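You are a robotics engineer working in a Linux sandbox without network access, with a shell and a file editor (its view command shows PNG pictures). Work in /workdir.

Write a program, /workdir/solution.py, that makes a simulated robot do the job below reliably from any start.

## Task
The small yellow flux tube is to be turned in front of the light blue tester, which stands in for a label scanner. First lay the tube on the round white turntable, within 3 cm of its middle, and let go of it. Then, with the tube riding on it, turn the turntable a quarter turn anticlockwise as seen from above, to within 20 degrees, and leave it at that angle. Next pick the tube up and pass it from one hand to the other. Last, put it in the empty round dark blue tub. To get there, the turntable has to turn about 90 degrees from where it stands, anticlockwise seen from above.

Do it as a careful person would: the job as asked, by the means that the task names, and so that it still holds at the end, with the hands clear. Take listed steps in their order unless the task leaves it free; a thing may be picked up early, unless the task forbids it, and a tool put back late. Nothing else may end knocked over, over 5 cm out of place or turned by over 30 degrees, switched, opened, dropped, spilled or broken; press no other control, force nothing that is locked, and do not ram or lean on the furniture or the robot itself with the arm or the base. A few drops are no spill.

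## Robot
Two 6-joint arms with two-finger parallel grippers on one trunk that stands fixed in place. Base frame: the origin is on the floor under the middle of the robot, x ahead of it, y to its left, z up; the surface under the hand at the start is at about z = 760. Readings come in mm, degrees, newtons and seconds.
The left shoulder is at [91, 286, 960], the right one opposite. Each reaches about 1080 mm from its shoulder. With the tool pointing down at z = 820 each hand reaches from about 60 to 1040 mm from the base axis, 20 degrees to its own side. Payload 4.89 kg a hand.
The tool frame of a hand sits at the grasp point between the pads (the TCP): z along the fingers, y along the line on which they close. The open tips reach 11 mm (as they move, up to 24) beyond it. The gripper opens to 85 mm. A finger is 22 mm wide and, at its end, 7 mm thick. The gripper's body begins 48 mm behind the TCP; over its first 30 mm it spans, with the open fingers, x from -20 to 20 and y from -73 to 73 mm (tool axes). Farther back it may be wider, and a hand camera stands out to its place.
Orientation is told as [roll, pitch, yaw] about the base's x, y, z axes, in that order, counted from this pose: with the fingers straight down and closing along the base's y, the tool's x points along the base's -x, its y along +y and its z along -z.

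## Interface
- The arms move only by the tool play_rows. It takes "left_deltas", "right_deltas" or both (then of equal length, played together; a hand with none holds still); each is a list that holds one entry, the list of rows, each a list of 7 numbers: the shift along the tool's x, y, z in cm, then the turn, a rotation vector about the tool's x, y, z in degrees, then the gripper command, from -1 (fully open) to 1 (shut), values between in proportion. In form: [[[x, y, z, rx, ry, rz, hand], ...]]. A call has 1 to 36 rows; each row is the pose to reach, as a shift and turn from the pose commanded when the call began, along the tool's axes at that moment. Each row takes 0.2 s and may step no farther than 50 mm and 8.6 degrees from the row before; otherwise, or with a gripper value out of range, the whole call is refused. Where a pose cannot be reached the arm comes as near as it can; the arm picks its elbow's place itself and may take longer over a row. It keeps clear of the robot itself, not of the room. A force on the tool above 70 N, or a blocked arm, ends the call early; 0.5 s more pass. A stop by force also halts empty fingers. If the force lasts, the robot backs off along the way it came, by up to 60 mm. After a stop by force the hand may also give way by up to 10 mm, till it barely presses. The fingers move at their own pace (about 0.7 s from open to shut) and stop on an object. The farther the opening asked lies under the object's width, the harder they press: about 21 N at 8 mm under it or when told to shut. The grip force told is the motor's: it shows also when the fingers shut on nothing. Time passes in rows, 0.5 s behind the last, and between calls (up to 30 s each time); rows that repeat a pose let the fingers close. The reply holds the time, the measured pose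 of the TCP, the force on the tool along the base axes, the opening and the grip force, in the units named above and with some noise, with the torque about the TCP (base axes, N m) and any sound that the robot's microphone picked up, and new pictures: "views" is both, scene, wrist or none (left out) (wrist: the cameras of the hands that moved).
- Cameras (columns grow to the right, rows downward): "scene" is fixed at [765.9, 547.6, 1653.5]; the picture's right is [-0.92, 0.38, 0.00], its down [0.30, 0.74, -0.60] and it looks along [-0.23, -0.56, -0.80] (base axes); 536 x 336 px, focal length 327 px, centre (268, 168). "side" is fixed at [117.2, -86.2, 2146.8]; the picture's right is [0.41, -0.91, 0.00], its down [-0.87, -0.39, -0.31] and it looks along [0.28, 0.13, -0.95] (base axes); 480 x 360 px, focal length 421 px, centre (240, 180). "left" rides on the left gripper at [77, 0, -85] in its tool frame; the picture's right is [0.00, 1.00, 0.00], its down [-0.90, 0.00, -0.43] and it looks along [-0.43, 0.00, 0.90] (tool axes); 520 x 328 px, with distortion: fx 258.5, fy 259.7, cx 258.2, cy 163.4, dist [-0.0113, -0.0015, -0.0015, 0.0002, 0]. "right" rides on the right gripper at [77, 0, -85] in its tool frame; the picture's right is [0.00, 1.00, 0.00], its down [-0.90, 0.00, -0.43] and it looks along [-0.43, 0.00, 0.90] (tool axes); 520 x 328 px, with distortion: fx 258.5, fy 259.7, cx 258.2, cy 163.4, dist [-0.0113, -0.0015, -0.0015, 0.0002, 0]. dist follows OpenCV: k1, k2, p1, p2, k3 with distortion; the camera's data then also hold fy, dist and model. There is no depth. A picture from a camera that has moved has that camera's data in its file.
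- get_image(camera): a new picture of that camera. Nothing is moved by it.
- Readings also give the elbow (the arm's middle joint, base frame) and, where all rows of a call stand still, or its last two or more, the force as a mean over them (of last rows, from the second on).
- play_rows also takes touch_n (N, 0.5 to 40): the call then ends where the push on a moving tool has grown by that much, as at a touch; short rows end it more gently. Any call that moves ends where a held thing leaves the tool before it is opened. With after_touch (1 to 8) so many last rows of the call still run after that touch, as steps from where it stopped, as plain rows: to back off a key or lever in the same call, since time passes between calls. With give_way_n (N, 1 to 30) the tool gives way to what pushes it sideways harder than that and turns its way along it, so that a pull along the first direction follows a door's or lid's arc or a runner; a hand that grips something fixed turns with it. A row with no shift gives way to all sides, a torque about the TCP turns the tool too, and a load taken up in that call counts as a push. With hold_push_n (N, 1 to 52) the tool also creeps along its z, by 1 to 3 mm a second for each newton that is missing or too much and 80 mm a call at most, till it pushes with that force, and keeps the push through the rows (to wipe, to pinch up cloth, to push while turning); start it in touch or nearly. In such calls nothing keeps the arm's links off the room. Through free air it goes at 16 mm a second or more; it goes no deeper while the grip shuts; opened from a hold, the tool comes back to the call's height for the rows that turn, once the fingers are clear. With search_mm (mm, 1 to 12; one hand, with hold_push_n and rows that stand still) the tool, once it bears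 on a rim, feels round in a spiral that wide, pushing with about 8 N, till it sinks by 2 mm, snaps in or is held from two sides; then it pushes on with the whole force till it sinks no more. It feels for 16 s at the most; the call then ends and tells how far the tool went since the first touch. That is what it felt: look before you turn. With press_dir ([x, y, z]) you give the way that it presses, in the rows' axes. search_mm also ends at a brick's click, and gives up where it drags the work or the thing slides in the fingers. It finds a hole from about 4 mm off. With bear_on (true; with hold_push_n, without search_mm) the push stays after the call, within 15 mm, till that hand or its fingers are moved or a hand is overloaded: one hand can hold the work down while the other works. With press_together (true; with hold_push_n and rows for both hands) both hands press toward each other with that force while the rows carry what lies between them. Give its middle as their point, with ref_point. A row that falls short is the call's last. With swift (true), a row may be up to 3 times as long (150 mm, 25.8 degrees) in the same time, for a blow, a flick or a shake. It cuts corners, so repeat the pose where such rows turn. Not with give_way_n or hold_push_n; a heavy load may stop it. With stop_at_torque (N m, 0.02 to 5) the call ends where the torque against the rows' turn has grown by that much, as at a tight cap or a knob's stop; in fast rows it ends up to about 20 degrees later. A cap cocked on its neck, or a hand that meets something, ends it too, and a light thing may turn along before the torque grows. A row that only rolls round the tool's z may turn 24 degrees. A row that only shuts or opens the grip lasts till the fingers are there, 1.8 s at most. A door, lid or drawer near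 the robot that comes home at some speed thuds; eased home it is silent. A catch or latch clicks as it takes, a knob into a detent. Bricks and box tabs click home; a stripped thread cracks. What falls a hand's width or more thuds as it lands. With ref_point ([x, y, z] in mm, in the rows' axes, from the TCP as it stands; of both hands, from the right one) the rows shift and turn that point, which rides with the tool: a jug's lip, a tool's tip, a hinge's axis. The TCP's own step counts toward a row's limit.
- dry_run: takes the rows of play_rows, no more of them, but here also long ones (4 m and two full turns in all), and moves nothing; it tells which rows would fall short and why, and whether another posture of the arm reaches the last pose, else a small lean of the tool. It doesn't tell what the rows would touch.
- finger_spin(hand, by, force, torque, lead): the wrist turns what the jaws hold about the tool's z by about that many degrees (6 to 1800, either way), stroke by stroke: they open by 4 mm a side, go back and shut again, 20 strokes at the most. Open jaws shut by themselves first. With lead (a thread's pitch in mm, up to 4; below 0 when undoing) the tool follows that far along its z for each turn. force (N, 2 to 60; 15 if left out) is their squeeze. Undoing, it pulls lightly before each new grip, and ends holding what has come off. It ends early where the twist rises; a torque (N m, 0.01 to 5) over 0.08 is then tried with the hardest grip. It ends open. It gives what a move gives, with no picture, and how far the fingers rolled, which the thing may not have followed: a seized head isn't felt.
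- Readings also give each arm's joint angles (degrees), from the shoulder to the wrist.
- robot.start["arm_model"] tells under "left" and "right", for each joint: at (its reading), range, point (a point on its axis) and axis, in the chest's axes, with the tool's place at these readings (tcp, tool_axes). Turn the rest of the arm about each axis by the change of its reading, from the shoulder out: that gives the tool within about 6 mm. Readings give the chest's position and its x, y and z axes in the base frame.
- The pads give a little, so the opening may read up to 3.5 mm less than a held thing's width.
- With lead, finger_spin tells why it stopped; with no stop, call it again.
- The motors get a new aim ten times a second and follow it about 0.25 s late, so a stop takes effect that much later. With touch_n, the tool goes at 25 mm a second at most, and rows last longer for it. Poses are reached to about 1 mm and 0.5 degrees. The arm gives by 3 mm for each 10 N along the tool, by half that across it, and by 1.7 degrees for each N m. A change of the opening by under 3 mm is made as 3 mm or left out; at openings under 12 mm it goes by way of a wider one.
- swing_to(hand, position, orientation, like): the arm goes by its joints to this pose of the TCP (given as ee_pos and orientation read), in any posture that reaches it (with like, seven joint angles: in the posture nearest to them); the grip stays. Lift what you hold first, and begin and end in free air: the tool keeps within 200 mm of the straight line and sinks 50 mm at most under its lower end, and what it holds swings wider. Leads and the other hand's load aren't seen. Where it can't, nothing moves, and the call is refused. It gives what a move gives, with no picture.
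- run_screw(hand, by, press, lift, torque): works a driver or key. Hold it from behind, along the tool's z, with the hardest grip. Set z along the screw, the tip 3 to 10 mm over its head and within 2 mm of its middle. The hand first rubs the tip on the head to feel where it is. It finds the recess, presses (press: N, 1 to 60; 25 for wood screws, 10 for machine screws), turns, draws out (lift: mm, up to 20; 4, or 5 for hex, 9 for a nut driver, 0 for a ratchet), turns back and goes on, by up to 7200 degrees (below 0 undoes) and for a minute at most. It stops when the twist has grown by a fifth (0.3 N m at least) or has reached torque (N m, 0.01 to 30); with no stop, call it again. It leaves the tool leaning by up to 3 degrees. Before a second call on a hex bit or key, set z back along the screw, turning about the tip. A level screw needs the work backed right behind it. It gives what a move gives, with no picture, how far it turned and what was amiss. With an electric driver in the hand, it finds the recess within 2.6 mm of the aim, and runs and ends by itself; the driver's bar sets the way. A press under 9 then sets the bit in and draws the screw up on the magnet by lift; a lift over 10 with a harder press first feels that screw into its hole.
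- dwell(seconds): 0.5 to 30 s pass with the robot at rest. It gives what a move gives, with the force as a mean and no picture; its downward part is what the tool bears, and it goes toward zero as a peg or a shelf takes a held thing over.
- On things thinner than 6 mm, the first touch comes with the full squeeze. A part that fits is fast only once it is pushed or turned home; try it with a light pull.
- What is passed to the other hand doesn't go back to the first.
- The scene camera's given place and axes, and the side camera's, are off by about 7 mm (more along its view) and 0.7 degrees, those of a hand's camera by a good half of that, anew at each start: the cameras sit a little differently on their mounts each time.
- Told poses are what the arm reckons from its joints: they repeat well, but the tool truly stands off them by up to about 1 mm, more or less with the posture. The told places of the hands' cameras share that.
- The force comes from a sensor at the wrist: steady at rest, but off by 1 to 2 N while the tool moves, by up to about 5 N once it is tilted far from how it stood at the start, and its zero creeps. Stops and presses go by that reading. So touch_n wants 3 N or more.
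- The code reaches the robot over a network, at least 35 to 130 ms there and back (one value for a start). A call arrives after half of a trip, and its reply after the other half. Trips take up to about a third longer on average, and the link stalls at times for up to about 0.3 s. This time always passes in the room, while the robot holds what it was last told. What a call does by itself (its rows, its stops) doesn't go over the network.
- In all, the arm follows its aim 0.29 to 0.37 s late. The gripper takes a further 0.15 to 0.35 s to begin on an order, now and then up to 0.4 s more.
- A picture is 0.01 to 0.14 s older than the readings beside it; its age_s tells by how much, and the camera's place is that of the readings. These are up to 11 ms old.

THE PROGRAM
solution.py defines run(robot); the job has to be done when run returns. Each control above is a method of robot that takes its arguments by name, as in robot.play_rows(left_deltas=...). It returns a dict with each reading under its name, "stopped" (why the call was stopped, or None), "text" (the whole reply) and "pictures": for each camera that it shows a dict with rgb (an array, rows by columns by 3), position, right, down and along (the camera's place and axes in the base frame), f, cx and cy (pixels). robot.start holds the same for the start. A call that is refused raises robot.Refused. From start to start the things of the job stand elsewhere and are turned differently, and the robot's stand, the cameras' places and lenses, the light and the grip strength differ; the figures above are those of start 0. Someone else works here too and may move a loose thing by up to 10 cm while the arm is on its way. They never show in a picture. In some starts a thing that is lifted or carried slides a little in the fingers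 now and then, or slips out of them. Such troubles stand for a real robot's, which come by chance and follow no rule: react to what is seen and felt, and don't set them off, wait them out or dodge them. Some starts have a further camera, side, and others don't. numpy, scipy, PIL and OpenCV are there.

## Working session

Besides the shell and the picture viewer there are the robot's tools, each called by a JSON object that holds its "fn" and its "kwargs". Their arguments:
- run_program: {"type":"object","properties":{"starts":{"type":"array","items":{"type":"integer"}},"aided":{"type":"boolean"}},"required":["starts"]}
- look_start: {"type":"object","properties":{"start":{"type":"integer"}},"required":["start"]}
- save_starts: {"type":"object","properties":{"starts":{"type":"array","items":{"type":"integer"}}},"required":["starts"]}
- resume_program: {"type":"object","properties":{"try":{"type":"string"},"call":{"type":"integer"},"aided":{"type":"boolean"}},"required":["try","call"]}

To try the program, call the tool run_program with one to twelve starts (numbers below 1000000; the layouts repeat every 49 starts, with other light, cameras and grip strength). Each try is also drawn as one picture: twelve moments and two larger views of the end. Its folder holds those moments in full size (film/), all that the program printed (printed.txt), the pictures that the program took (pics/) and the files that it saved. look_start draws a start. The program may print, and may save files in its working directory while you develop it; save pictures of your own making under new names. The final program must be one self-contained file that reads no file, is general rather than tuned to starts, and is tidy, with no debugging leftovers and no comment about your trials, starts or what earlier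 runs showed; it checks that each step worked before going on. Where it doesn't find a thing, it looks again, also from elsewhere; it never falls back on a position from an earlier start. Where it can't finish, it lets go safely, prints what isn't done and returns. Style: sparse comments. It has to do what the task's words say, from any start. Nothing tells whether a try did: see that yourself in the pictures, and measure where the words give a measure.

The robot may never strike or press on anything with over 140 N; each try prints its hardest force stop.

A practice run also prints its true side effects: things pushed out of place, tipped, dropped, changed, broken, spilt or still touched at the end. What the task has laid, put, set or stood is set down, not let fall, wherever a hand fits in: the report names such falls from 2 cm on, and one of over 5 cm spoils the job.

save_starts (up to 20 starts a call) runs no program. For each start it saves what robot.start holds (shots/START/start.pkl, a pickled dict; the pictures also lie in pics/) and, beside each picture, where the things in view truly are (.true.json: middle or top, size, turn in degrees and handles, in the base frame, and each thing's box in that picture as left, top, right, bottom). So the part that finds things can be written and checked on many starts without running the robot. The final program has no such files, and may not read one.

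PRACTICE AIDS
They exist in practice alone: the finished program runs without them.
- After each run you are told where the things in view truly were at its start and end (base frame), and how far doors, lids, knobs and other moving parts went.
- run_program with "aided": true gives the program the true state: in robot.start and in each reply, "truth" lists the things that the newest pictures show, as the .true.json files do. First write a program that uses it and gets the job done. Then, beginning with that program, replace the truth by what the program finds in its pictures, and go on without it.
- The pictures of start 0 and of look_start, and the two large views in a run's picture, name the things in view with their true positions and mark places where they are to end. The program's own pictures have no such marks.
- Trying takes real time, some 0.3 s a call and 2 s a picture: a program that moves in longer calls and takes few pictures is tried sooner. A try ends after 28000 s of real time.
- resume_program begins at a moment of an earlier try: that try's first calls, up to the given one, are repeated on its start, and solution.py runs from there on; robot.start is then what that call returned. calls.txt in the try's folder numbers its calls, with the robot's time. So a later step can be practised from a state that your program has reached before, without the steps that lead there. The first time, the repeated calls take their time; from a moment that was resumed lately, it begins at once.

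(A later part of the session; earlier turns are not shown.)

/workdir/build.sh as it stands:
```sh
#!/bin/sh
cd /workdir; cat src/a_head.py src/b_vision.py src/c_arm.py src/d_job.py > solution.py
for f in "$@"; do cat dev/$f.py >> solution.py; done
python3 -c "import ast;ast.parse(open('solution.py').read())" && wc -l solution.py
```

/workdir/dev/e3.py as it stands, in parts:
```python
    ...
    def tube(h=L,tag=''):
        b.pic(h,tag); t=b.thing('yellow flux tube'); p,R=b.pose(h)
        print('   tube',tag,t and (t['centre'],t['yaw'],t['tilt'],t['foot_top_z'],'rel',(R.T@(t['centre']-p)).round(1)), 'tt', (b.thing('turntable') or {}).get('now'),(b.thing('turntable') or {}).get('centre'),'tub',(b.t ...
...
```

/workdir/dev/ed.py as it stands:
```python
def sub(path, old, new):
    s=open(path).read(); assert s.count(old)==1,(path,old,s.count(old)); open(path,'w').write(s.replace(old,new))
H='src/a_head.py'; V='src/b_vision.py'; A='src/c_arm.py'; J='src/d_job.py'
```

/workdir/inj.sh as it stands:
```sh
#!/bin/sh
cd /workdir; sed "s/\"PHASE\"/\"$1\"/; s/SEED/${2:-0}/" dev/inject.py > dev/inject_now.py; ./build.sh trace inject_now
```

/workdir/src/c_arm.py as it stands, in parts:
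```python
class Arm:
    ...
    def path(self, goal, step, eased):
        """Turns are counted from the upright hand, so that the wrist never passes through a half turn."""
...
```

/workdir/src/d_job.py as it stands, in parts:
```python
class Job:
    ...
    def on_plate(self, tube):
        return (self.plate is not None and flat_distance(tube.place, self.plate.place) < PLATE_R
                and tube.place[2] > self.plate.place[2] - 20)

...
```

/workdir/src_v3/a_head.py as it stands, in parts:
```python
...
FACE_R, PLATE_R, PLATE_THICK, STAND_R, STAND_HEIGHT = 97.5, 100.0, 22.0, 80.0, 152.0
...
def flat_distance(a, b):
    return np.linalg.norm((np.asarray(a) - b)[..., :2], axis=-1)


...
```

```bash
cd /workdir && grep -n "slipped" runs/022_start2/out.txt | head -2; awk '/slipped/{f=1} f' runs/022_start2/out.txt | cut -c1-200 | head -70
```

```text
90:move right P[398.4,-159.9,990.0][180,0,180] !! Trouble('the tube slipped out of the right hand')
move right P[398.4,-159.9,990.0][180,0,180] !! Trouble('the tube slipped out of the right hand')
move right P[529.6,-114.1,1051.0][157,10,168] 20 -> None t=128.8 at[529.7, -113.8, 1050.8] op=0.0 g=33.0 F=[0.5, 1.0, -0.3] 
move right P[443.4,-159.9,997.6][180,0,180] -> None t=131.1 at[443.2, -160.3, 997.8] op=0.0 g=32.6 F=[-0.1, 0.2, 0.2] 
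  [pic 15 call 61] right tube=[663.0, -18.0, 807.0],-144.0,169 able=[792.0, 57.0, 906.0],86.9,  tub=[401.0, -159.0, 803.0],-148.0,0
  best [0.96, 0.02, 0.06, 0.96, 0.72, 0.06] least 0.3 -> P[404.6,-160.1,757.9][0,0,0]
in_tub  -> False plate=P[789.0,61.7,910.1][0,0,0] tube=P[786.9,58.9,914.9][2,1,71] tub=P[404.6,-160.1,757.9][0,0,0] turned=87.3 shift=[4.0, -2.6, -6.2]
move right P[503.7,52.9,995.1][180,30,108] -> None t=135.9 at[503.3, 53.1, 995.0] op=40.0 g=0.0 F=[-0.5, -0.2, 0.2] 
  [pic 16 call 63] right tube=[663.0, -18.0, 807.0],-144.0,169 able=[792.0, 57.0, 906.0],86.9,  tub=[401.0, -159.0, 803.0],-148.0,0
  best [0.75] least 0.75 -> None
move right P[480.0,-230.0,1100.0][180,0,180] -> None t=140.2 at[480.6, -230.2, 1099.7] op=40.0 g=0.0 F=[-0.2, 0.4, 0.0] 
  [pic 17 call 65] scene tube=[663.0, -18.0, 807.0],-144.0,169 able=[792.0, 57.0, 906.0],86.9,  tub=[401.0, -159.0, 803.0],-148.0,0
  [pic 18 call 66] side tube=[663.0, -18.0, 807.0],-144.0,169 able=[792.0, 57.0, 906.0],86.9,  tub=[401.0, -159.0, 803.0],-148.0,0
move right P[572.2,-96.0,995.1][-180,30,-144] -> None t=143.8 at[571.4, -95.6, 995.6] op=40.0 g=0.1 F=[-0.1, 0.9, 0.2] 
  [pic 19 call 68] right tube=[663.0, -18.0, 807.0],-144.0,169 able=[792.0, 57.0, 906.0],86.9,  tub=[401.0, -159.0, 803.0],-148.0,0
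  best [0.61] least 0.75 -> None
move right P[711.4,108.7,1060.1][-180,0,90] -> None t=150.3 at[711.5, 109.4, 1060.1] op=40.0 g=0.0 F=[-0.1, -0.3, -0.1] 
  [pic 20 call 70] right tube=[663.0, -18.0, 807.0],-144.0,169 able=[792.0, 57.0, 906.0],86.9,  tub=[401.0, -159.0, 803.0],-148.0,0
  best [0.72, 0.25] least 0.75 -> None
move right P[679.0,61.7,1060.1][180,0,180] -> None t=155.3 at[679.0, 61.6, 1059.8] op=40.0 g=0.1 F=[0.3, 0.2, -0.1] 
  [pic 21 call 72] right tube=[663.0, -18.0, 807.0],-144.0,169 able=[792.0, 57.0, 906.0],86.9,  tub=[401.0, -159.0, 803.0],-148.0,0
  best [0.9] least 0.75 -> P[676.3,-22.5,777.5][6,0,-141]
move right P[571.5,-106.4,995.1][-180,30,-141] -> None t=159.1 at[571.2, -106.7, 996.0] op=40.0 g=0.0 F=[0.2, 1.1, -0.4] 
feel right P[635.3,-55.3,853.6][-180,30,-141] 5 6 -> False t=166.7 at[635.6, -55.7, 853.2] op=40.0 g=0.0 F=[-0.2, 1.0, 0.1] 
  [pic 22 call 75] right tube=[663.0, -18.0, 807.0],-144.0,169 able=[792.0, 57.0, 906.0],86.9,  tub=[401.0, -159.0, 803.0],-148.0,0
  best [0.45] least 0.7 -> None
move right P[571.6,-106.8,995.1][-180,30,-141] -> None t=169.2 at[571.3, -106.6, 995.2] op=40.0 g=0.2 F=[0.5, 1.2, -0.4] 
move right P[571.5,-106.4,995.1][-180,30,-141] -> None t=170.5 at[571.4, -106.5, 995.0] op=40.0 g=0.1 F=[0.5, 1.0, -0.3] 
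  [pic 23 call 78] right tube=[663.0, -18.0, 807.0],-144.0,169 able=[792.0, 57.0, 906.0],86.9,  tub=[401.0, -159.0, 803.0],-148.0,0
  best [0.56] least 0.75 -> None
move right P[480.0,-230.0,1100.0][180,0,180] -> None t=173.9 at[480.9, -230.1, 1100.7] op=40.0 g=0.0 F=[0.1, 0.3, 0.0] 
  [pic 24 call 80] scene tube=[663.0, -18.0, 807.0],-144.0,169 able=[792.0, 57.0, 906.0],86.9,  tub=[401.0, -159.0, 803.0],-148.0,0
  [pic 25 call 81] side tube=[663.0, -18.0, 807.0],-144.0,169 able=[792.0, 57.0, 906.0],86.9,  tub=[401.0, -159.0, 803.0],-148.0,0
move right P[572.1,-96.0,995.1][-180,30,-144] -> None t=177.5 at[572.1, -95.8, 994.6] op=40.0 g=0.0 F=[-0.2, 0.7, 0.0] 
  [pic 26 call 83] right tube=[663.0, -18.0, 807.0],-144.0,169 able=[792.0, 57.0, 906.0],86.9,  tub=[401.0, -159.0, 803.0],-148.0,0
  best [0.57] least 0.75 -> None
move right P[711.4,108.7,1060.1][-180,0,90] -> None t=183.8 at[712.2, 107.8, 1060.2] op=40.0 g=0.0 F=[-0.1, -0.2, 0.0] 
  [pic 27 call 85] right tube=[663.0, -18.0, 807.0],-144.0,169 able=[792.0, 57.0, 906.0],86.9,  tub=[401.0, -159.0, 803.0],-148.0,0
  best [0.64, 0.31] least 0.75 -> None
move right P[679.0,61.7,1060.1][180,0,180] -> None t=188.7 at[679.3, 62.3, 1060.3] op=40.0 g=0.0 F=[-0.1, 0.0, 0.2] 
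  [pic 28 call 87] right tube=[663.0, -18.0, 807.0],-144.0,169 able=[792.0, 57.0, 906.0],86.9,  tub=[401.0, -159.0, 803.0],-148.0,0
  best [0.89] least 0.75 -> P[675.8,-22.4,779.0][5,0,-142]
move right P[570.9,-104.7,995.1][-180,30,-142] -> None t=192.4 at[571.3, -105.5, 996.0] op=40.0 g=0.0 F=[0.2, 1.3, -0.2] 
feel right P[634.5,-54.8,855.1][-180,30,-142] 5 6 -> False t=199.9 at[634.2, -54.2, 854.8] op=40.0 g=0.2 F=[-0.1, 0.9, 0.0] 
  [pic 29 call 90] right tube=[663.0, -18.0, 807.0],-144.0,169 able=[792.0, 57.0, 906.0],86.9,  tub=[401.0, -159.0, 803.0],-148.0,0
  best [0.56] least 0.7 -> None
move right P[570.6,-103.9,995.1][-180,30,-142] -> None t=202.4 at[570.5, -104.8, 994.8] op=40.0 g=0.1 F=[0.2, 1.2, -0.4] 
move right P[570.9,-104.7,995.1][-180,30,-142] -> None t=203.8 at[570.4, -104.8, 994.5] op=40.0 g=0.0 F=[0.2, 1.0, -0.5] 
  [pic 30 call 93] right tube=[663.0, -18.0, 807.0],-144.0,169 able=[792.0, 57.0, 906.0],86.9,  tub=[401.0, -159.0, 803.0],-148.0,0
  best [0.58] least 0.75 -> None
move right P[480.0,-230.0,1100.0][180,0,180] -> None t=207.1 at[479.8, -230.3, 1100.0] op=40.0 g=0.0 F=[-0.1, 0.7, 0.1] 
  [pic 31 call 95] scene tube=[663.0, -18.0, 807.0],-144.0,169 able=[792.0, 57.0, 906.0],86.9,  tub=[401.0, -159.0, 803.0],-148.0,0
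  [pic 32 call 96] side tube=[663.0, -18.0, 807.0],-144.0,169 able=[792.0, 57.0, 906.0],86.9,  tub=[401.0, -159.0, 803.0],-148.0,0
move right P[572.2,-95.8,995.1][180,30,-144] -> None t=210.8 at[572.7, -96.2, 994.9] op=40.0 g=0.1 F=[-0.2, 0.7, -0.1] 
  [pic 33 call 98] right tube=[663.0, -18.0, 807.0],-144.0,169 able=[792.0, 57.0, 906.0],86.9,  tub=[401.0, -159.0, 803.0],-148.0,0
  best [0.57] least 0.75 -> None
move right P[711.4,108.7,1060.1][-180,0,90] -> None t=217.2 at[711.9, 108.6, 1059.0] op=40.0 g=0.0 F=[0.1, -0.1, 0.3] 
  [pic 34 call 100] right tube=[663.0, -18.0, 807.0],-144.0,169 able=[792.0, 57.0, 906.0],86.9,  tub=[401.0, -159.0, 803.0],-148.0,0
  best [0.61, 0.32] least 0.75 -> None
move right P[679.0,61.7,1060.1][180,0,180] -> None t=222.1 at[679.2, 62.0, 1060.2] op=40.0 g=0.1 F=[0.6, 0.1, 0.0] 
  [pic 35 call 102] right tube=[663.0, -18.0, 807.0],-144.0,169 able=[792.0, 57.0, 906.0],86.9,  tub=[401.0, -159.0, 803.0],-148.0,0
  best [0.86] least 0.75 -> P[676.0,-22.9,778.2][5,0,-142]
move right P[570.8,-105.5,995.1][-180,30,-142] -> None t=225.7 at[571.1, -105.5, 995.5] op=40.0 g=0.0 F=[0.5, 1.4, 0.2] 
feel right P[634.7,-55.3,854.3][-180,30,-142] 5 6 -> False t=233.2 at[634.5, -55.0, 853.8] op=40.0 g=0.1 F=[0.3, 1.0, 0.2] 
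  [pic 36 call 105] right tube=[663.0, -18.0, 807.0],-144.0,169 able=[792.0, 57.0, 906.0],86.9,  tub=[401.0, -159.0, 803.0],-148.0,0
  best [0.54] least 0.7 -> None
move right P[570.2,-106.3,995.1][180,30,-142] -> None t=235.9 at[570.7, -106.1, 995.1] op=40.0 g=0.0 F=[0.6, 0.9, -0.2] 
move right P[570.8,-105.5,995.1][-180,30,-142] -> None t=237.2 at[570.1, -105.4, 995.6] op=40.0 g=0.0 F=[0.1, 0.8, -0.1] 
  [pic 37 call 108] right tube=[663.0, -18.0, 807.0],-144.0,169 able=[792.0, 57.0, 906.0],86.9,  tub=[401.0, -159.0, 803.0],-148.0,0
  best [0.58] least 0.75 -> None
move right P[480.0,-230.0,1100.0][180,0,180] -> None t=240.4 at[480.2, -230.2, 1099.4] op=40.0 g=0.0 F=[0.1, -0.2, 0.3] 
```

```bash
cd /workdir && python3 dev/vm.py runs/022_start2:16 runs/022_start2:21 runs/022_start2:22 runs/022_start7:16 runs/022_start4:16 runs/022_start4:18 2>&1 | tail -3; cat dev/vm.py; awk '/slipped/{f=1} f' runs/022_start4/out.txt | cut -c1-200 | head -50
```

```text
    r,i=a.split(':'); log=pickle.load(open(f'runs/{r}/log.pkl','rb'))
                                      ~~~~^^^^^^^^^^^^^^^^^^^^^^^^^^
FileNotFoundError: [Errno 2] No such file or directory: 'runs/runs/022_start2/log.pkl'
import pickle,sys,numpy as np,cv2
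ims=[]
for a in sys.argv[1:]:
    r,i=a.split(':'); log=pickle.load(open(f'runs/{r}/log.pkl','rb'))
    im=log[int(i)]['pic']['rgb'][:,:,::-1].copy(); cv2.putText(im,a,(5,20),0,0.6,(0,255,255),2); ims.append(im)
H=max(i.shape[0] for i in ims);W=max(i.shape[1] for i in ims);n=3
out=np.zeros((H*((len(ims)+n-1)//n),W*n,3),np.uint8)
for k,i in enumerate(ims): out[k//n*H:k//n*H+i.shape[0],k%n*W:k%n*W+i.shape[1]]=i
cv2.imwrite('dev/v.png',out)
move right P[422.2,-92.0,990.0][180,0,180] !! Trouble('the tube slipped out of the right hand')
move right P[638.6,-13.6,1038.3][130,12,151] 20 -> None t=123.8 at[638.6, -13.5, 1038.6] op=0.0 g=21.1 F=[0.1, 1.0, 0.6] 
move right P[467.2,-92.0,1006.0][180,0,180] -> None t=126.9 at[468.1, -92.8, 1006.1] op=0.0 g=21.9 F=[0.7, -0.1, 0.6] 
  [pic 15 call 61] right tube=[692.0, 18.0, 919.0],22.0,1 able=[757.0, 92.0, 906.0],86.0,  tub=[424.0, -92.0, 803.0],146.0,0
  best [0.96, 0.04, 0.99, 0.16, 0.04] least 0.3 -> P[422.5,-92.3,764.9][0,0,0]
in_tub  -> False plate=P[752.3,96.9,909.9][0,0,0] tube=P[753.3,96.9,914.9][0,1,69] tub=P[422.5,-92.3,764.9][0,0,0] turned=85.7 shift=[-0.8, 0.7, -4.2]
move right P[685.1,76.0,994.9][-180,-15,-97] -> None t=131.6 at[684.8, 76.4, 994.7] op=40.2 g=0.0 F=[-0.3, -0.3, 0.2] 
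  [pic 16 call 63] right tube=[692.0, 18.0, 919.0],22.0,1 able=[757.0, 92.0, 906.0],86.0,  tub=[424.0, -92.0, 803.0],146.0,0
  best [1.0] least 0.75 -> P[692.6,18.3,919.7][0,0,21]
move right P[702.0,21.9,994.9][-180,0,-159] -> None t=135.2 at[702.3, 21.2, 994.4] op=40.2 g=0.1 F=[0.2, -0.5, 0.7] 
feel right P[702.0,21.9,1002.3][-180,0,-159] 5 6 -> False t=136.5 at[702.1, 22.2, 1002.5] op=40.2 g=0.1 F=[0.5, -0.3, 0.4] 
  [pic 17 call 66] right tube=[692.0, 18.0, 919.0],22.0,1 able=[757.0, 92.0, 906.0],86.0,  tub=[424.0, -92.0, 803.0],146.0,0
  best [] least 0.7 -> None
move right P[702.0,21.9,994.9][-180,0,-159] -> None t=138.4 at[701.5, 21.7, 995.0] op=40.2 g=0.2 F=[0.1, 0.5, 0.2] 
  [pic 18 call 68] right tube=[692.0, 18.0, 919.0],22.0,1 able=[757.0, 92.0, 906.0],86.0,  tub=[424.0, -92.0, 803.0],146.0,0
  best [] least 0.75 -> None
move right P[480.0,-230.0,1100.0][180,0,180] -> None t=142.0 at[480.8, -230.7, 1100.0] op=40.2 g=0.0 F=[0.5, -0.6, 0.4] 
  [pic 19 call 70] scene tube=[692.0, 18.0, 919.0],22.0,1 able=[757.0, 92.0, 906.0],86.0,  tub=[424.0, -92.0, 803.0],146.0,0
  [pic 20 call 71] side tube=[692.0, 18.0, 919.0],22.0,1 able=[757.0, 92.0, 906.0],86.0,  tub=[424.0, -92.0, 803.0],146.0,0
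move right P[721.7,-189.1,994.9][-180,-15,-171] -> None t=146.0 at[721.8, -189.4, 995.2] op=40.2 g=0.0 F=[0.7, 0.5, 0.1] 
  [pic 21 call 73] right tube=[692.0, 18.0, 919.0],22.0,1 able=[757.0, 92.0, 906.0],86.0,  tub=[424.0, -92.0, 803.0],146.0,0
  best [] least 0.75 -> None
move right P[622.6,-37.2,994.9][180,15,-162] -> None t=148.5 at[622.6, -37.7, 994.9] op=40.2 g=0.1 F=[0.6, -0.2, 0.9] 
  [pic 22 call 75] right tube=[692.0, 18.0, 919.0],22.0,1 able=[757.0, 92.0, 906.0],86.0,  tub=[424.0, -92.0, 803.0],146.0,0
  best [] least 0.75 -> None
move right P[678.2,139.8,1059.9][-180,0,90] -> None t=154.7 at[678.0, 139.6, 1060.8] op=40.2 g=0.0 F=[0.5, -0.1, 1.0] 
  [pic 23 call 77] right tube=[692.0, 18.0, 919.0],22.0,1 able=[757.0, 92.0, 906.0],86.0,  tub=[424.0, -92.0, 803.0],146.0,0
  best [0.28, 0.86] least 0.75 -> P[690.1,19.0,918.9][-2,0,22]
move right P[699.4,22.7,994.9][-180,0,-158] -> None t=160.4 at[699.6, 22.5, 994.8] op=40.2 g=0.1 F=[0.0, 0.0, 1.2] 
feel right P[699.4,22.7,1001.5][-180,0,-158] 5 6 -> False t=161.7 at[698.5, 23.1, 1001.8] op=40.2 g=0.0 F=[0.7, 0.1, -0.1] 
  [pic 24 call 80] right tube=[692.0, 18.0, 919.0],22.0,1 able=[757.0, 92.0, 906.0],86.0,  tub=[424.0, -92.0, 803.0],146.0,0
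  best [0.99] least 0.7 -> P[691.9,17.5,920.1][0,1,21]
approach  right  -> P[701.2,21.1,934.7][-180,0,-159] plate=P[752.3,96.9,909.9][0,0,0] tube=P[691.9,17.5,920.1][0,1,21] tub=P[422.5,-92.3,764.9][0,0,0] turned=85.7 shift=[-0.8, 0.7, -4.2]
feel right P[701.2,21.1,962.7][-180,0,-159] 5.00 6.00 -> False t=164.5 at[701.5, 20.5, 962.5] op=40.2 g=0.1 F=[0.6, -0.2, 0.4] 
feel right P[701.2,21.1,919.7][-180,0,-159] -> True t=168.6 at[701.4, 20.7, 934.2] op=40.2 g=0.1 F=[0.5, 0.3, 1.5] stopped in row 17 (right hand): the force on the tool changed by as much as was asked
move right P[701.4,20.7,936.2][-180,0,-158] -> None t=169.8 at[701.5, 20.8, 936.1] op=40.2 g=0.1 F=[0.1, 0.2, 0.7] 
grip right 0 -> None t=171.5 at[701.6, 20.7, 936.1] op=17.6 g=27.4 F=[0.0, 0.0, 0.8] 
  [pic 25 call 85] right tube=[693.0, 17.0, 919.0],22.0,0 able=[757.0, 92.0, 906.0],86.1,  tub=[424.0, -92.0, 803.0],146.0,0
  best [0.98] least 0.55 -> P[691.6,17.1,920.8][0,2,21]
see_held right P[10.1,0.0,16.0][-180,-1,-180] -> P[10.5,0.4,15.4][180,-2,-180] 
calibrate right 912.53 -> None [0.0, -0.4, 1.2]
move right P[701.7,20.8,994.9][-180,0,-158] -> None t=173.0 at[701.3, 20.7, 995.2] op=17.6 g=27.0 F=[-0.1, 0.0, 0.2] 
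move right P[430.2,-92.3,990.0][180,0,180] -> None t=175.9 at[429.4, -90.9, 988.9] op=17.6 g=27.1 F=[0.7, -0.2, 0.2] 
  [pic 26 call 88] right tube=[420.0, -91.0, 972.0],0.0,0 able=[757.0, 92.0, 906.0],86.1,  tub=[424.0, -92.0, 803.0],146.0,0
  best [0.63, 0.12, 0.63, 0.12] least 0.33 -> P[423.8,-92.4,759.5][0,0,0]
  [pic 27 call 89] right tube=[420.0, -91.0, 972.0],0.0,0 able=[757.0, 92.0, 906.0],86.1,  tub=[424.0, -92.0, 803.0],146.0,0
  best [0.98] least 0.55 -> P[418.5,-91.3,972.6][0,0,0]
see_held right P[10.5,0.0,16.6][180,-2,-180] -> P[10.9,-0.5,16.3][180,0,-180] 
move right P[431.7,-92.4,935.0][180,0,180] 30 -> None t=178.2 at[432.5, -92.8, 935.4] op=17.6 g=27.0 F=[0.1, 0.3, 0.6] 
  [pic 28 call 91] right tube=[423.0, -93.0, 918.0],0.0,1 able=[757.0, 92.0, 906.0],86.1,  tub=[424.0, -92.0, 803.0],146.0,0
```

View /workdir/dev/v.png

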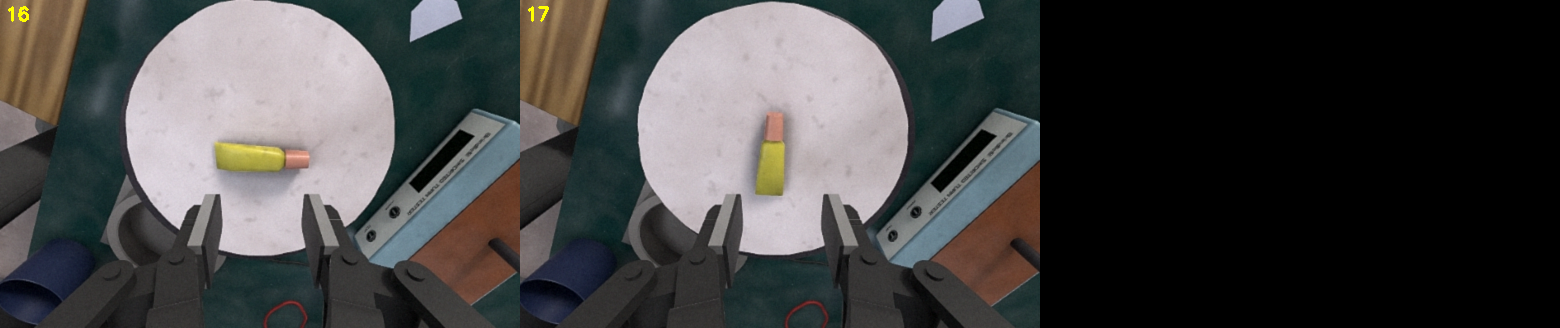

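```bash
cd /workdir && python3 dev/vm.py 022_start2:16 022_start2:21 022_start2:22 022_start7:16 022_start7:15 022_start4:16
```

```text
(no output)
```

View /workdir/dev/v.png

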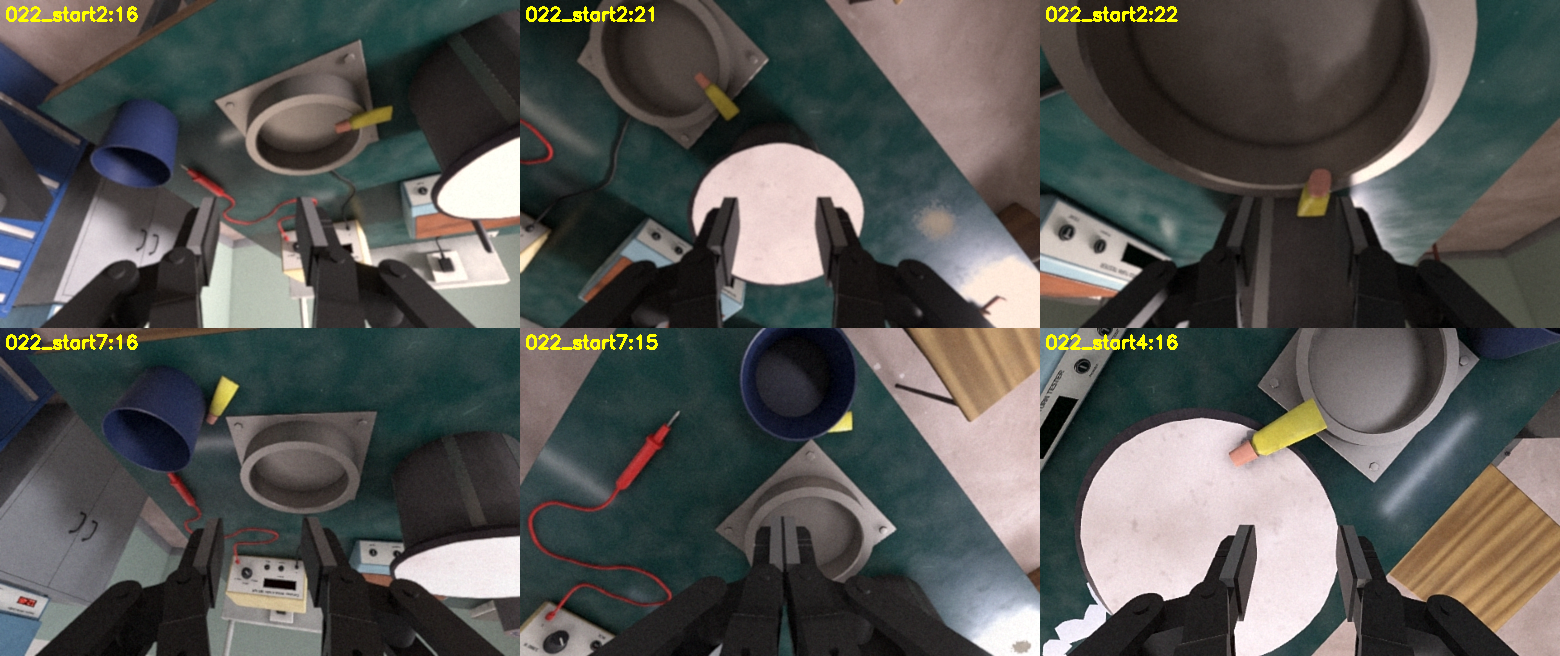

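```bash
cd /workdir && python3 - <<'EOF'
import sys;sys.path.insert(0,'dev')
from ed import *
sub(J,"flat_distance(tube.place, self.plate.place) < PLATE_R\n","flat_distance(tube.place, self.plate.place) < PLATE_R + 15\n")
EOF
./inj.sh pass 2
```

```text
889 solution.py
```

{"fn": "run_program", "kwargs": {"starts": [12,13,14,15,16], "aided": true}}

```text
start 12: the program ran to its end; ended at 174 s after 84 calls; force stops 0; side effects: none; picture: runs/023_start12/film.png
truly, at the start (base frame, mm): yellow flux tube middle [915.0, 252.0, 767.0], turned -45.0 degrees; turntable plate top [792.0, 57.0, 912.0], turned -135.0 degrees; turntable middle [792.0, 57.0, 906.0], turned to 0.0 degrees (shut 0.0, open 360.0); dark blue tub middle [424.0, -99.0, 803.0], turned 152.0 degrees; red test probe middle [503.0, -290.0, 769.0], turned 135.0 degrees; unwound stator core middle [792.0, 57.0, 825.0], turned -135.0 degrees; earth lead middle [800.0, -252.0, 766.0]; probe lead middle [683.0, -410.0, 764.0]
truly, at the end (base frame, mm): yellow flux tube middle [430.0, -101.0, 769.0], turned 158.0 degrees; turntable plate top [792.0, 57.0, 912.0], turned -48.0 degrees; turntable middle [792.0, 57.0, 906.0], turned to 87.3 degrees (shut 0.0, open 360.0); dark blue tub middle [425.0, -99.0, 803.0], turned 152.0 degrees; red test probe middle [503.0, -290.0, 769.0], turned 135.0 degrees; probe lead middle [683.0, -410.0, 764.0]
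truly, parts that move: turntable turns from 0 (shut) to 360 (open) degrees: 0 at the start, -0.1 to 87.3 on the way, 87.3 at the end; coil tester power key slides from 0 (shut) to 2 (open) mm: -0 at the start, -0 to -0 on the way, -0 at the end; coil tester test key slides from 0 (shut) to 2 (open) mm: -0 at the start, -0 to -0 on the way, -0 at the end
INJECTED drop at [790.  67. 998.]
Trying again: the tube slipped out of the left hand.
Done: the turntable was turned by 87 degrees and the tube is in the tub.

start 13: the program ran to its end; ended at 169 s after 83 calls; force stops 0; side effects: none; picture: runs/023_start13/film.png
truly, at the start (base frame, mm): yellow flux tube middle [815.0, 356.0, 767.0], turned -45.0 degrees; turntable plate top [792.0, 127.0, 912.0], turned -135.0 degrees; turntable middle [792.0, 127.0, 906.0], turned to 0.0 degrees (shut 0.0, open 360.0); dark blue tub middle [407.0, -93.0, 803.0], turned -76.0 degrees; red test probe middle [503.0, -219.0, 769.0], turned 135.0 degrees; turntable base middle [792.0, 127.0, 895.0], turned -135.0 degrees; probe lead middle [683.0, -339.0, 764.0]; earth lead middle [800.0, -182.0, 766.0]; unwound stator core middle [792.0, 127.0, 825.0], turned -135.0 degrees; test voltage dial middle [792.0, -403.0, 820.0], turned to 0.0 degrees (shut 0.0, open 100.0)
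truly, at the end (base frame, mm): yellow flux tube middle [402.0, -76.0, 773.0], turned -166.0 degrees; turntable plate top [792.0, 127.0, 912.0], turned -48.0 degrees; turntable middle [792.0, 127.0, 906.0], turned to 87.4 degrees (shut 0.0, open 360.0); dark blue tub middle [407.0, -93.0, 803.0], turned -76.0 degrees; red test probe middle [503.0, -219.0, 769.0], turned 135.0 degrees; probe lead middle [683.0, -339.0, 764.0]; turntable base middle [792.0, 127.0, 895.0], turned -135.0 degrees
truly, parts that move: turntable turns from 0 (shut) to 360 (open) degrees: 0 at the start, -0.1 to 87.5 on the way, 87.4 at the end; test voltage dial turns from 0 (shut) to 100 (open) degrees: 0 at the start, 0 to 0 on the way, 0 at the end; coil tester power key slides from 0 (shut) to 2 (open) mm: -0 at the start, -0 to -0 on the way, -0 at the end; coil tester test key slides from 0 (shut) to 2 (open) mm: -0 at the start, -0 to -0 on the way, -0 at the end
INJECTED drop at [793. 144. 996.]
Trying again: the tube slipped out of the left hand.
Done: the turntable was turned by 87 degrees and the tube is in the tub.

start 14: the program ran to its end; ended at 170 s after 83 calls; force stops 0; side effects: none; picture: runs/023_start14/film.png
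truly, at the start (base frame, mm): yellow flux tube middle [771.0, 347.0, 767.0], turned -45.0 degrees; turntable plate top [757.0, 92.0, 912.0], turned -135.0 degrees; turntable middle [757.0, 92.0, 906.0], turned to 0.0 degrees (shut 0.0, open 360.0); dark blue tub middle [414.0, -79.0, 803.0], turned -136.0 degrees; unwound stator core middle [757.0, 92.0, 825.0], turned -135.0 degrees; red test probe middle [467.0, -254.0, 769.0], turned 135.0 degrees; earth lead middle [764.0, -217.0, 766.0]; coil tester test key middle [871.0, -118.0, 796.0], slid to -0.0 (shut 0.0, open 2.0); probe lead middle [648.0, -374.0, 764.0]; coil tester power key middle [905.0, -84.0, 796.0], slid to -0.0 (shut 0.0, open 2.0)
truly, at the end (base frame, mm): yellow flux tube middle [414.0, -77.0, 769.0], turned -177.0 degrees; turntable plate top [757.0, 92.0, 912.0], turned -49.0 degrees; turntable middle [757.0, 92.0, 906.0], turned to 86.1 degrees (shut 0.0, open 360.0); dark blue tub middle [415.0, -79.0, 803.0], turned -136.0 degrees; red test probe middle [467.0, -254.0, 769.0], turned 135.0 degrees; probe lead middle [648.0, -374.0, 764.0]; turntable base middle [757.0, 92.0, 895.0], turned -135.0 degrees; earth lead middle [764.0, -217.0, 766.0]; test voltage dial middle [757.0, -438.0, 820.0], turned to 0.0 degrees (shut 0.0, open 100.0)
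truly, parts that move: turntable turns from 0 (shut) to 360 (open) degrees: 0 at the start, -0.1 to 86.1 on the way, 86.1 at the end; coil tester test key slides from 0 (shut) to 2 (open) mm: -0 at the start, -0 to -0 on the way, -0 at the end; coil tester power key slides from 0 (shut) to 2 (open) mm: -0 at the start, -0 to -0 on the way, -0 at the end; test voltage dial turns from 0 (shut) to 100 (open) degrees: 0 at the start, 0 to 0 on the way, 0 at the end
INJECTED drop at [757. 109. 995.]
Trying again: the tube slipped out of the left hand.
Done: the turntable was turned by 86 degrees and the tube is in the tub.

start 15: the program ran to its end; ended at 228 s after 112 calls; force stops 0; side effects: none; picture: runs/023_start15/film.png
truly, at the start (base frame, mm): yellow flux tube middle [926.0, 219.0, 767.0], turned -45.0 degrees; turntable plate top [792.0, 57.0, 912.0], turned -135.0 degrees; turntable middle [792.0, 57.0, 906.0], turned to 0.0 degrees (shut 0.0, open 360.0); dark blue tub middle [390.0, -141.0, 803.0], turned -104.0 degrees; turntable base middle [792.0, 57.0, 895.0], turned -135.0 degrees; unwound stator core middle [792.0, 57.0, 825.0], turned -135.0 degrees; red test probe middle [503.0, -290.0, 769.0], turned 135.0 degrees; earth lead middle [800.0, -252.0, 766.0]
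truly, at the end (base frame, mm): yellow flux tube middle [389.0, -128.0, 771.0], turned -179.0 degrees; turntable plate top [792.0, 57.0, 912.0], turned -48.0 degrees; turntable middle [792.0, 57.0, 906.0], turned to 86.6 degrees (shut 0.0, open 360.0); dark blue tub middle [391.0, -141.0, 803.0], turned -104.0 degrees; red test probe middle [503.0, -290.0, 769.0], turned 135.0 degrees; probe lead middle [683.0, -409.0, 764.0]
truly, parts that move: turntable turns from 0 (shut) to 360 (open) degrees: 0 at the start, 0 to 86.6 on the way, 86.6 at the end; coil tester power key slides from 0 (shut) to 2 (open) mm: -0 at the start, -0 to -0 on the way, -0 at the end; coil tester test key slides from 0 (shut) to 2 (open) mm: -0 at the start, -0 to -0 on the way, -0 at the end
Trying again: the tube slipped out of the left hand.
Trying again: the tube slipped out of the left hand.
INJECTED drop at [791.  64. 999.]
Trying again: the tube slipped out of the left hand.
Done: the turntable was turned by 86 degrees and the tube is in the tub.

start 16: the program ran to its end; ended at 212 s after 96 calls; force stops 0; side effects: none; picture: runs/023_start16/film.png
truly, at the start (base frame, mm): yellow flux tube middle [795.0, 341.0, 767.0], turned -45.0 degrees; turntable plate top [792.0, 127.0, 912.0], turned -135.0 degrees; turntable middle [792.0, 127.0, 906.0], turned to 0.0 degrees (shut 0.0, open 360.0); dark blue tub middle [477.0, -67.0, 803.0], turned 119.0 degrees; red test probe middle [503.0, -219.0, 769.0], turned 135.0 degrees
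truly, at the end (base frame, mm): yellow flux tube middle [471.0, -72.0, 769.0], turned 140.0 degrees; turntable plate top [792.0, 127.0, 912.0], turned -47.0 degrees; turntable middle [792.0, 127.0, 906.0], turned to 88.2 degrees (shut 0.0, open 360.0); dark blue tub middle [478.0, -67.0, 803.0], turned 119.0 degrees; red test probe middle [503.0, -219.0, 769.0], turned 135.0 degrees; probe lead middle [683.0, -339.0, 764.0]; turntable base middle [792.0, 127.0, 895.0], turned -135.0 degrees
truly, parts that move: turntable turns from 0 (shut) to 360 (open) degrees: 0 at the start, -0.5 to 88.2 on the way, 88.2 at the end; coil tester power key slides from 0 (shut) to 2 (open) mm: -0 at the start, -0 to -0 on the way, -0 at the end; coil tester test key slides from 0 (shut) to 2 (open) mm: -0 at the start, -0 to -0 on the way, -0 at the end
Trying again: the left hand missed the tube.
INJECTED drop at [ 791.  134. 1000.]
Trying again: the tube slipped out of the left hand.
Done: the turntable was turned by 88 degrees and the tube is in the tub.
```

```bash
cd /workdir && awk '/survey/{f=1} f' runs/023_start15/out.txt | cut -c1-200 | grep -v "^feel\|^move.*None\|best" | head -34; echo; grep -h "held thing left" -B3 runs/0[01]*/out.txt runs/021*/out.txt | grep -c STOP
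```

```text
survey  -> None plate=P[797.1,60.1,905.9][0,0,0] tube=P[933.4,214.4,767.8][0,0,-45] tub=P[390.7,-156.2,759.2][0,0,0] turned=0.0 shift=[-0.7, 2.2, 0.0]
  [pic 3 call 9] left tube=[926.0, 219.0, 767.0],-45.0,0 able=[792.0, 57.0, 906.0],0.0,  tub=[390.0, -141.0, 803.0],-104.0,0
  [pic 4 call 12] left tube=[926.0, 219.0, 767.0],-45.0,0 able=[792.0, 57.0, 906.0],0.0,  tub=[390.0, -141.0, 803.0],-104.0,0
approach  left  -> P[926.8,221.0,781.8][180,15,135] plate=P[797.1,60.1,905.9][0,0,0] tube=P[927.8,220.0,765.1][-1,1,-45] tub=P[390.7,-156.2,759.2][0,0,0] turned=0.0 shift=[-0.7, 2.2, 0.0]
grip left 0 -> None t=40.9 at[926.6, 221.9, 786.7] op=18.4 g=23.6 F=[0.1, 0.5, -0.2] 
  [pic 5 call 17] left tube=[928.0, 220.0, 767.0],-47.0,2 able=[792.0, 57.0, 906.0],0.0,  tub=[390.0, -141.0, 803.0],-104.0,0
see_held left P[3.3,-0.0,21.6][180,-16,-180] -> P[3.1,1.7,21.7][180,-17,-178] 
calibrate left 760.84 -> None [-0.7, 0.4, -3.0]
  [call 18] STOP stopped in row 5 (left hand): the held thing left the tool; the commanded pose is now the measured one
move left P[889.4,261.5,990.9][-180,15,135] !! Trouble('the tube slipped out of the left hand')
  [pic 6 call 23] left tube=[914.0, 233.0, 767.0],-44.0,3 able=[792.0, 57.0, 906.0],0.0,  tub=[390.0, -141.0, 803.0],-104.0,0
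  [pic 7 call 26] left tube=[914.0, 233.0, 767.0],-44.0,3 able=[792.0, 57.0, 906.0],0.0,  tub=[390.0, -141.0, 803.0],-104.0,0
approach  left  -> P[912.8,234.1,785.1][180,15,135] plate=P[797.1,60.1,905.9][0,0,0] tube=P[913.8,233.1,768.4][1,2,-45] tub=P[390.7,-156.2,759.2][0,0,0] turned=0.0 shift=[-0.7, 0.4, -3.0]
grip left 0 -> None t=67.9 at[913.1, 233.9, 786.7] op=18.4 g=23.5 F=[-0.2, 0.5, 0.1] 
  [pic 8 call 31] left tube=[914.0, 233.0, 767.0],-44.0,3 able=[792.0, 57.0, 906.0],0.0,  tub=[390.0, -141.0, 803.0],-104.0,0
see_held left P[3.7,-0.0,18.0][-180,-16,-180] -> P[3.4,-0.1,18.5][-179,-17,180] 
calibrate left 760.81 -> None [-0.7, 0.5, -2.9]
  [call 32] STOP stopped in row 5 (left hand): the held thing left the tool; the commanded pose is now the measured one
move left P[874.7,271.9,990.9][-180,15,135] !! Trouble('the tube slipped out of the left hand')
  [pic 9 call 37] left tube=[901.0, 247.0, 767.0],-44.0,3 able=[792.0, 57.0, 906.0],0.0,  tub=[390.0, -141.0, 803.0],-104.0,0
  [pic 10 call 40] left tube=[901.0, 247.0, 767.0],-44.0,3 able=[792.0, 57.0, 906.0],0.0,  tub=[390.0, -141.0, 803.0],-104.0,0
approach  left  -> P[902.6,245.0,782.1][180,0,136] plate=P[797.1,60.1,905.9][0,0,0] tube=P[900.5,247.1,767.5][0,1,-44] tub=P[390.7,-156.2,759.2][0,0,0] turned=0.0 shift=[-0.7, 0.5, -2.9]
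grip left 0 -> None t=94.7 at[903.6, 245.3, 784.7] op=18.4 g=24.0 F=[-0.2, -0.1, 0.3] 
  [pic 11 call 45] left tube=[901.0, 247.0, 767.0],-44.0,3 able=[792.0, 57.0, 906.0],0.0,  tub=[390.0, -141.0, 803.0],-104.0,0
see_held left P[3.5,-0.0,17.2][-180,-1,180] -> P[2.6,-0.2,17.7][-180,-3,-180] 
calibrate left 760.90 -> None [-0.7, 0.7, -3.8]
  [pic 12 call 48] left tube=[795.0, 61.0, 978.0],-15.0,3 able=[792.0, 57.0, 906.0],0.0,  tub=[390.0, -141.0, 803.0],-104.0,0
  [pic 13 call 49] left tube=[795.0, 60.0, 978.0],-15.0,3 able=[792.0, 57.0, 906.0],0.0,  tub=[390.0, -141.0, 803.0],-104.0,0
see_held left P[2.6,0.0,16.8][-180,-3,-180] -> P[1.3,-0.3,19.0][-180,1,-180] 
grip left 40.00 -> None t=108.2 at[798.2, 58.5, 936.3] op=40.4 g=0.0 F=[0.0, 0.3, 0.0] 
  [pic 14 call 56] left tube=[795.0, 60.0, 919.0],-15.0,0 able=[792.0, 57.0, 906.0],-0.0,  tub=[390.0, -141.0, 803.0],-104.0,0
tube_on_plate  -> 1.24 plate=P[795.6,60.2,910.0][0,0,0] tube=P[795.1,61.3,919.3][0,0,-15] tub=P[390.7,-156.2,759.2][0,0,0] turned=0.0 shift=[-0.7, 0.7, -3.8]
drag_plate  90.00 -> None plate=P[795.6,60.2,910.0][0,0,0] tube=P[795.1,61.3,919.3][0,0,-15] tub=P[390.7,-156.2,759.2][0,0,0] turned=89.9 shift=[-0.7, 0.7, -3.8]
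  [pic 15 call 64] left tube=[789.0, 60.0, 919.0],72.0,0 able=[792.0, 57.0, 906.0],86.6,  tub=[390.0, -141.0, 803.0],-104.0,0

6
```

```bash
cd /workdir && ./inj.sh lay 3
```

```text
889 solution.py
```

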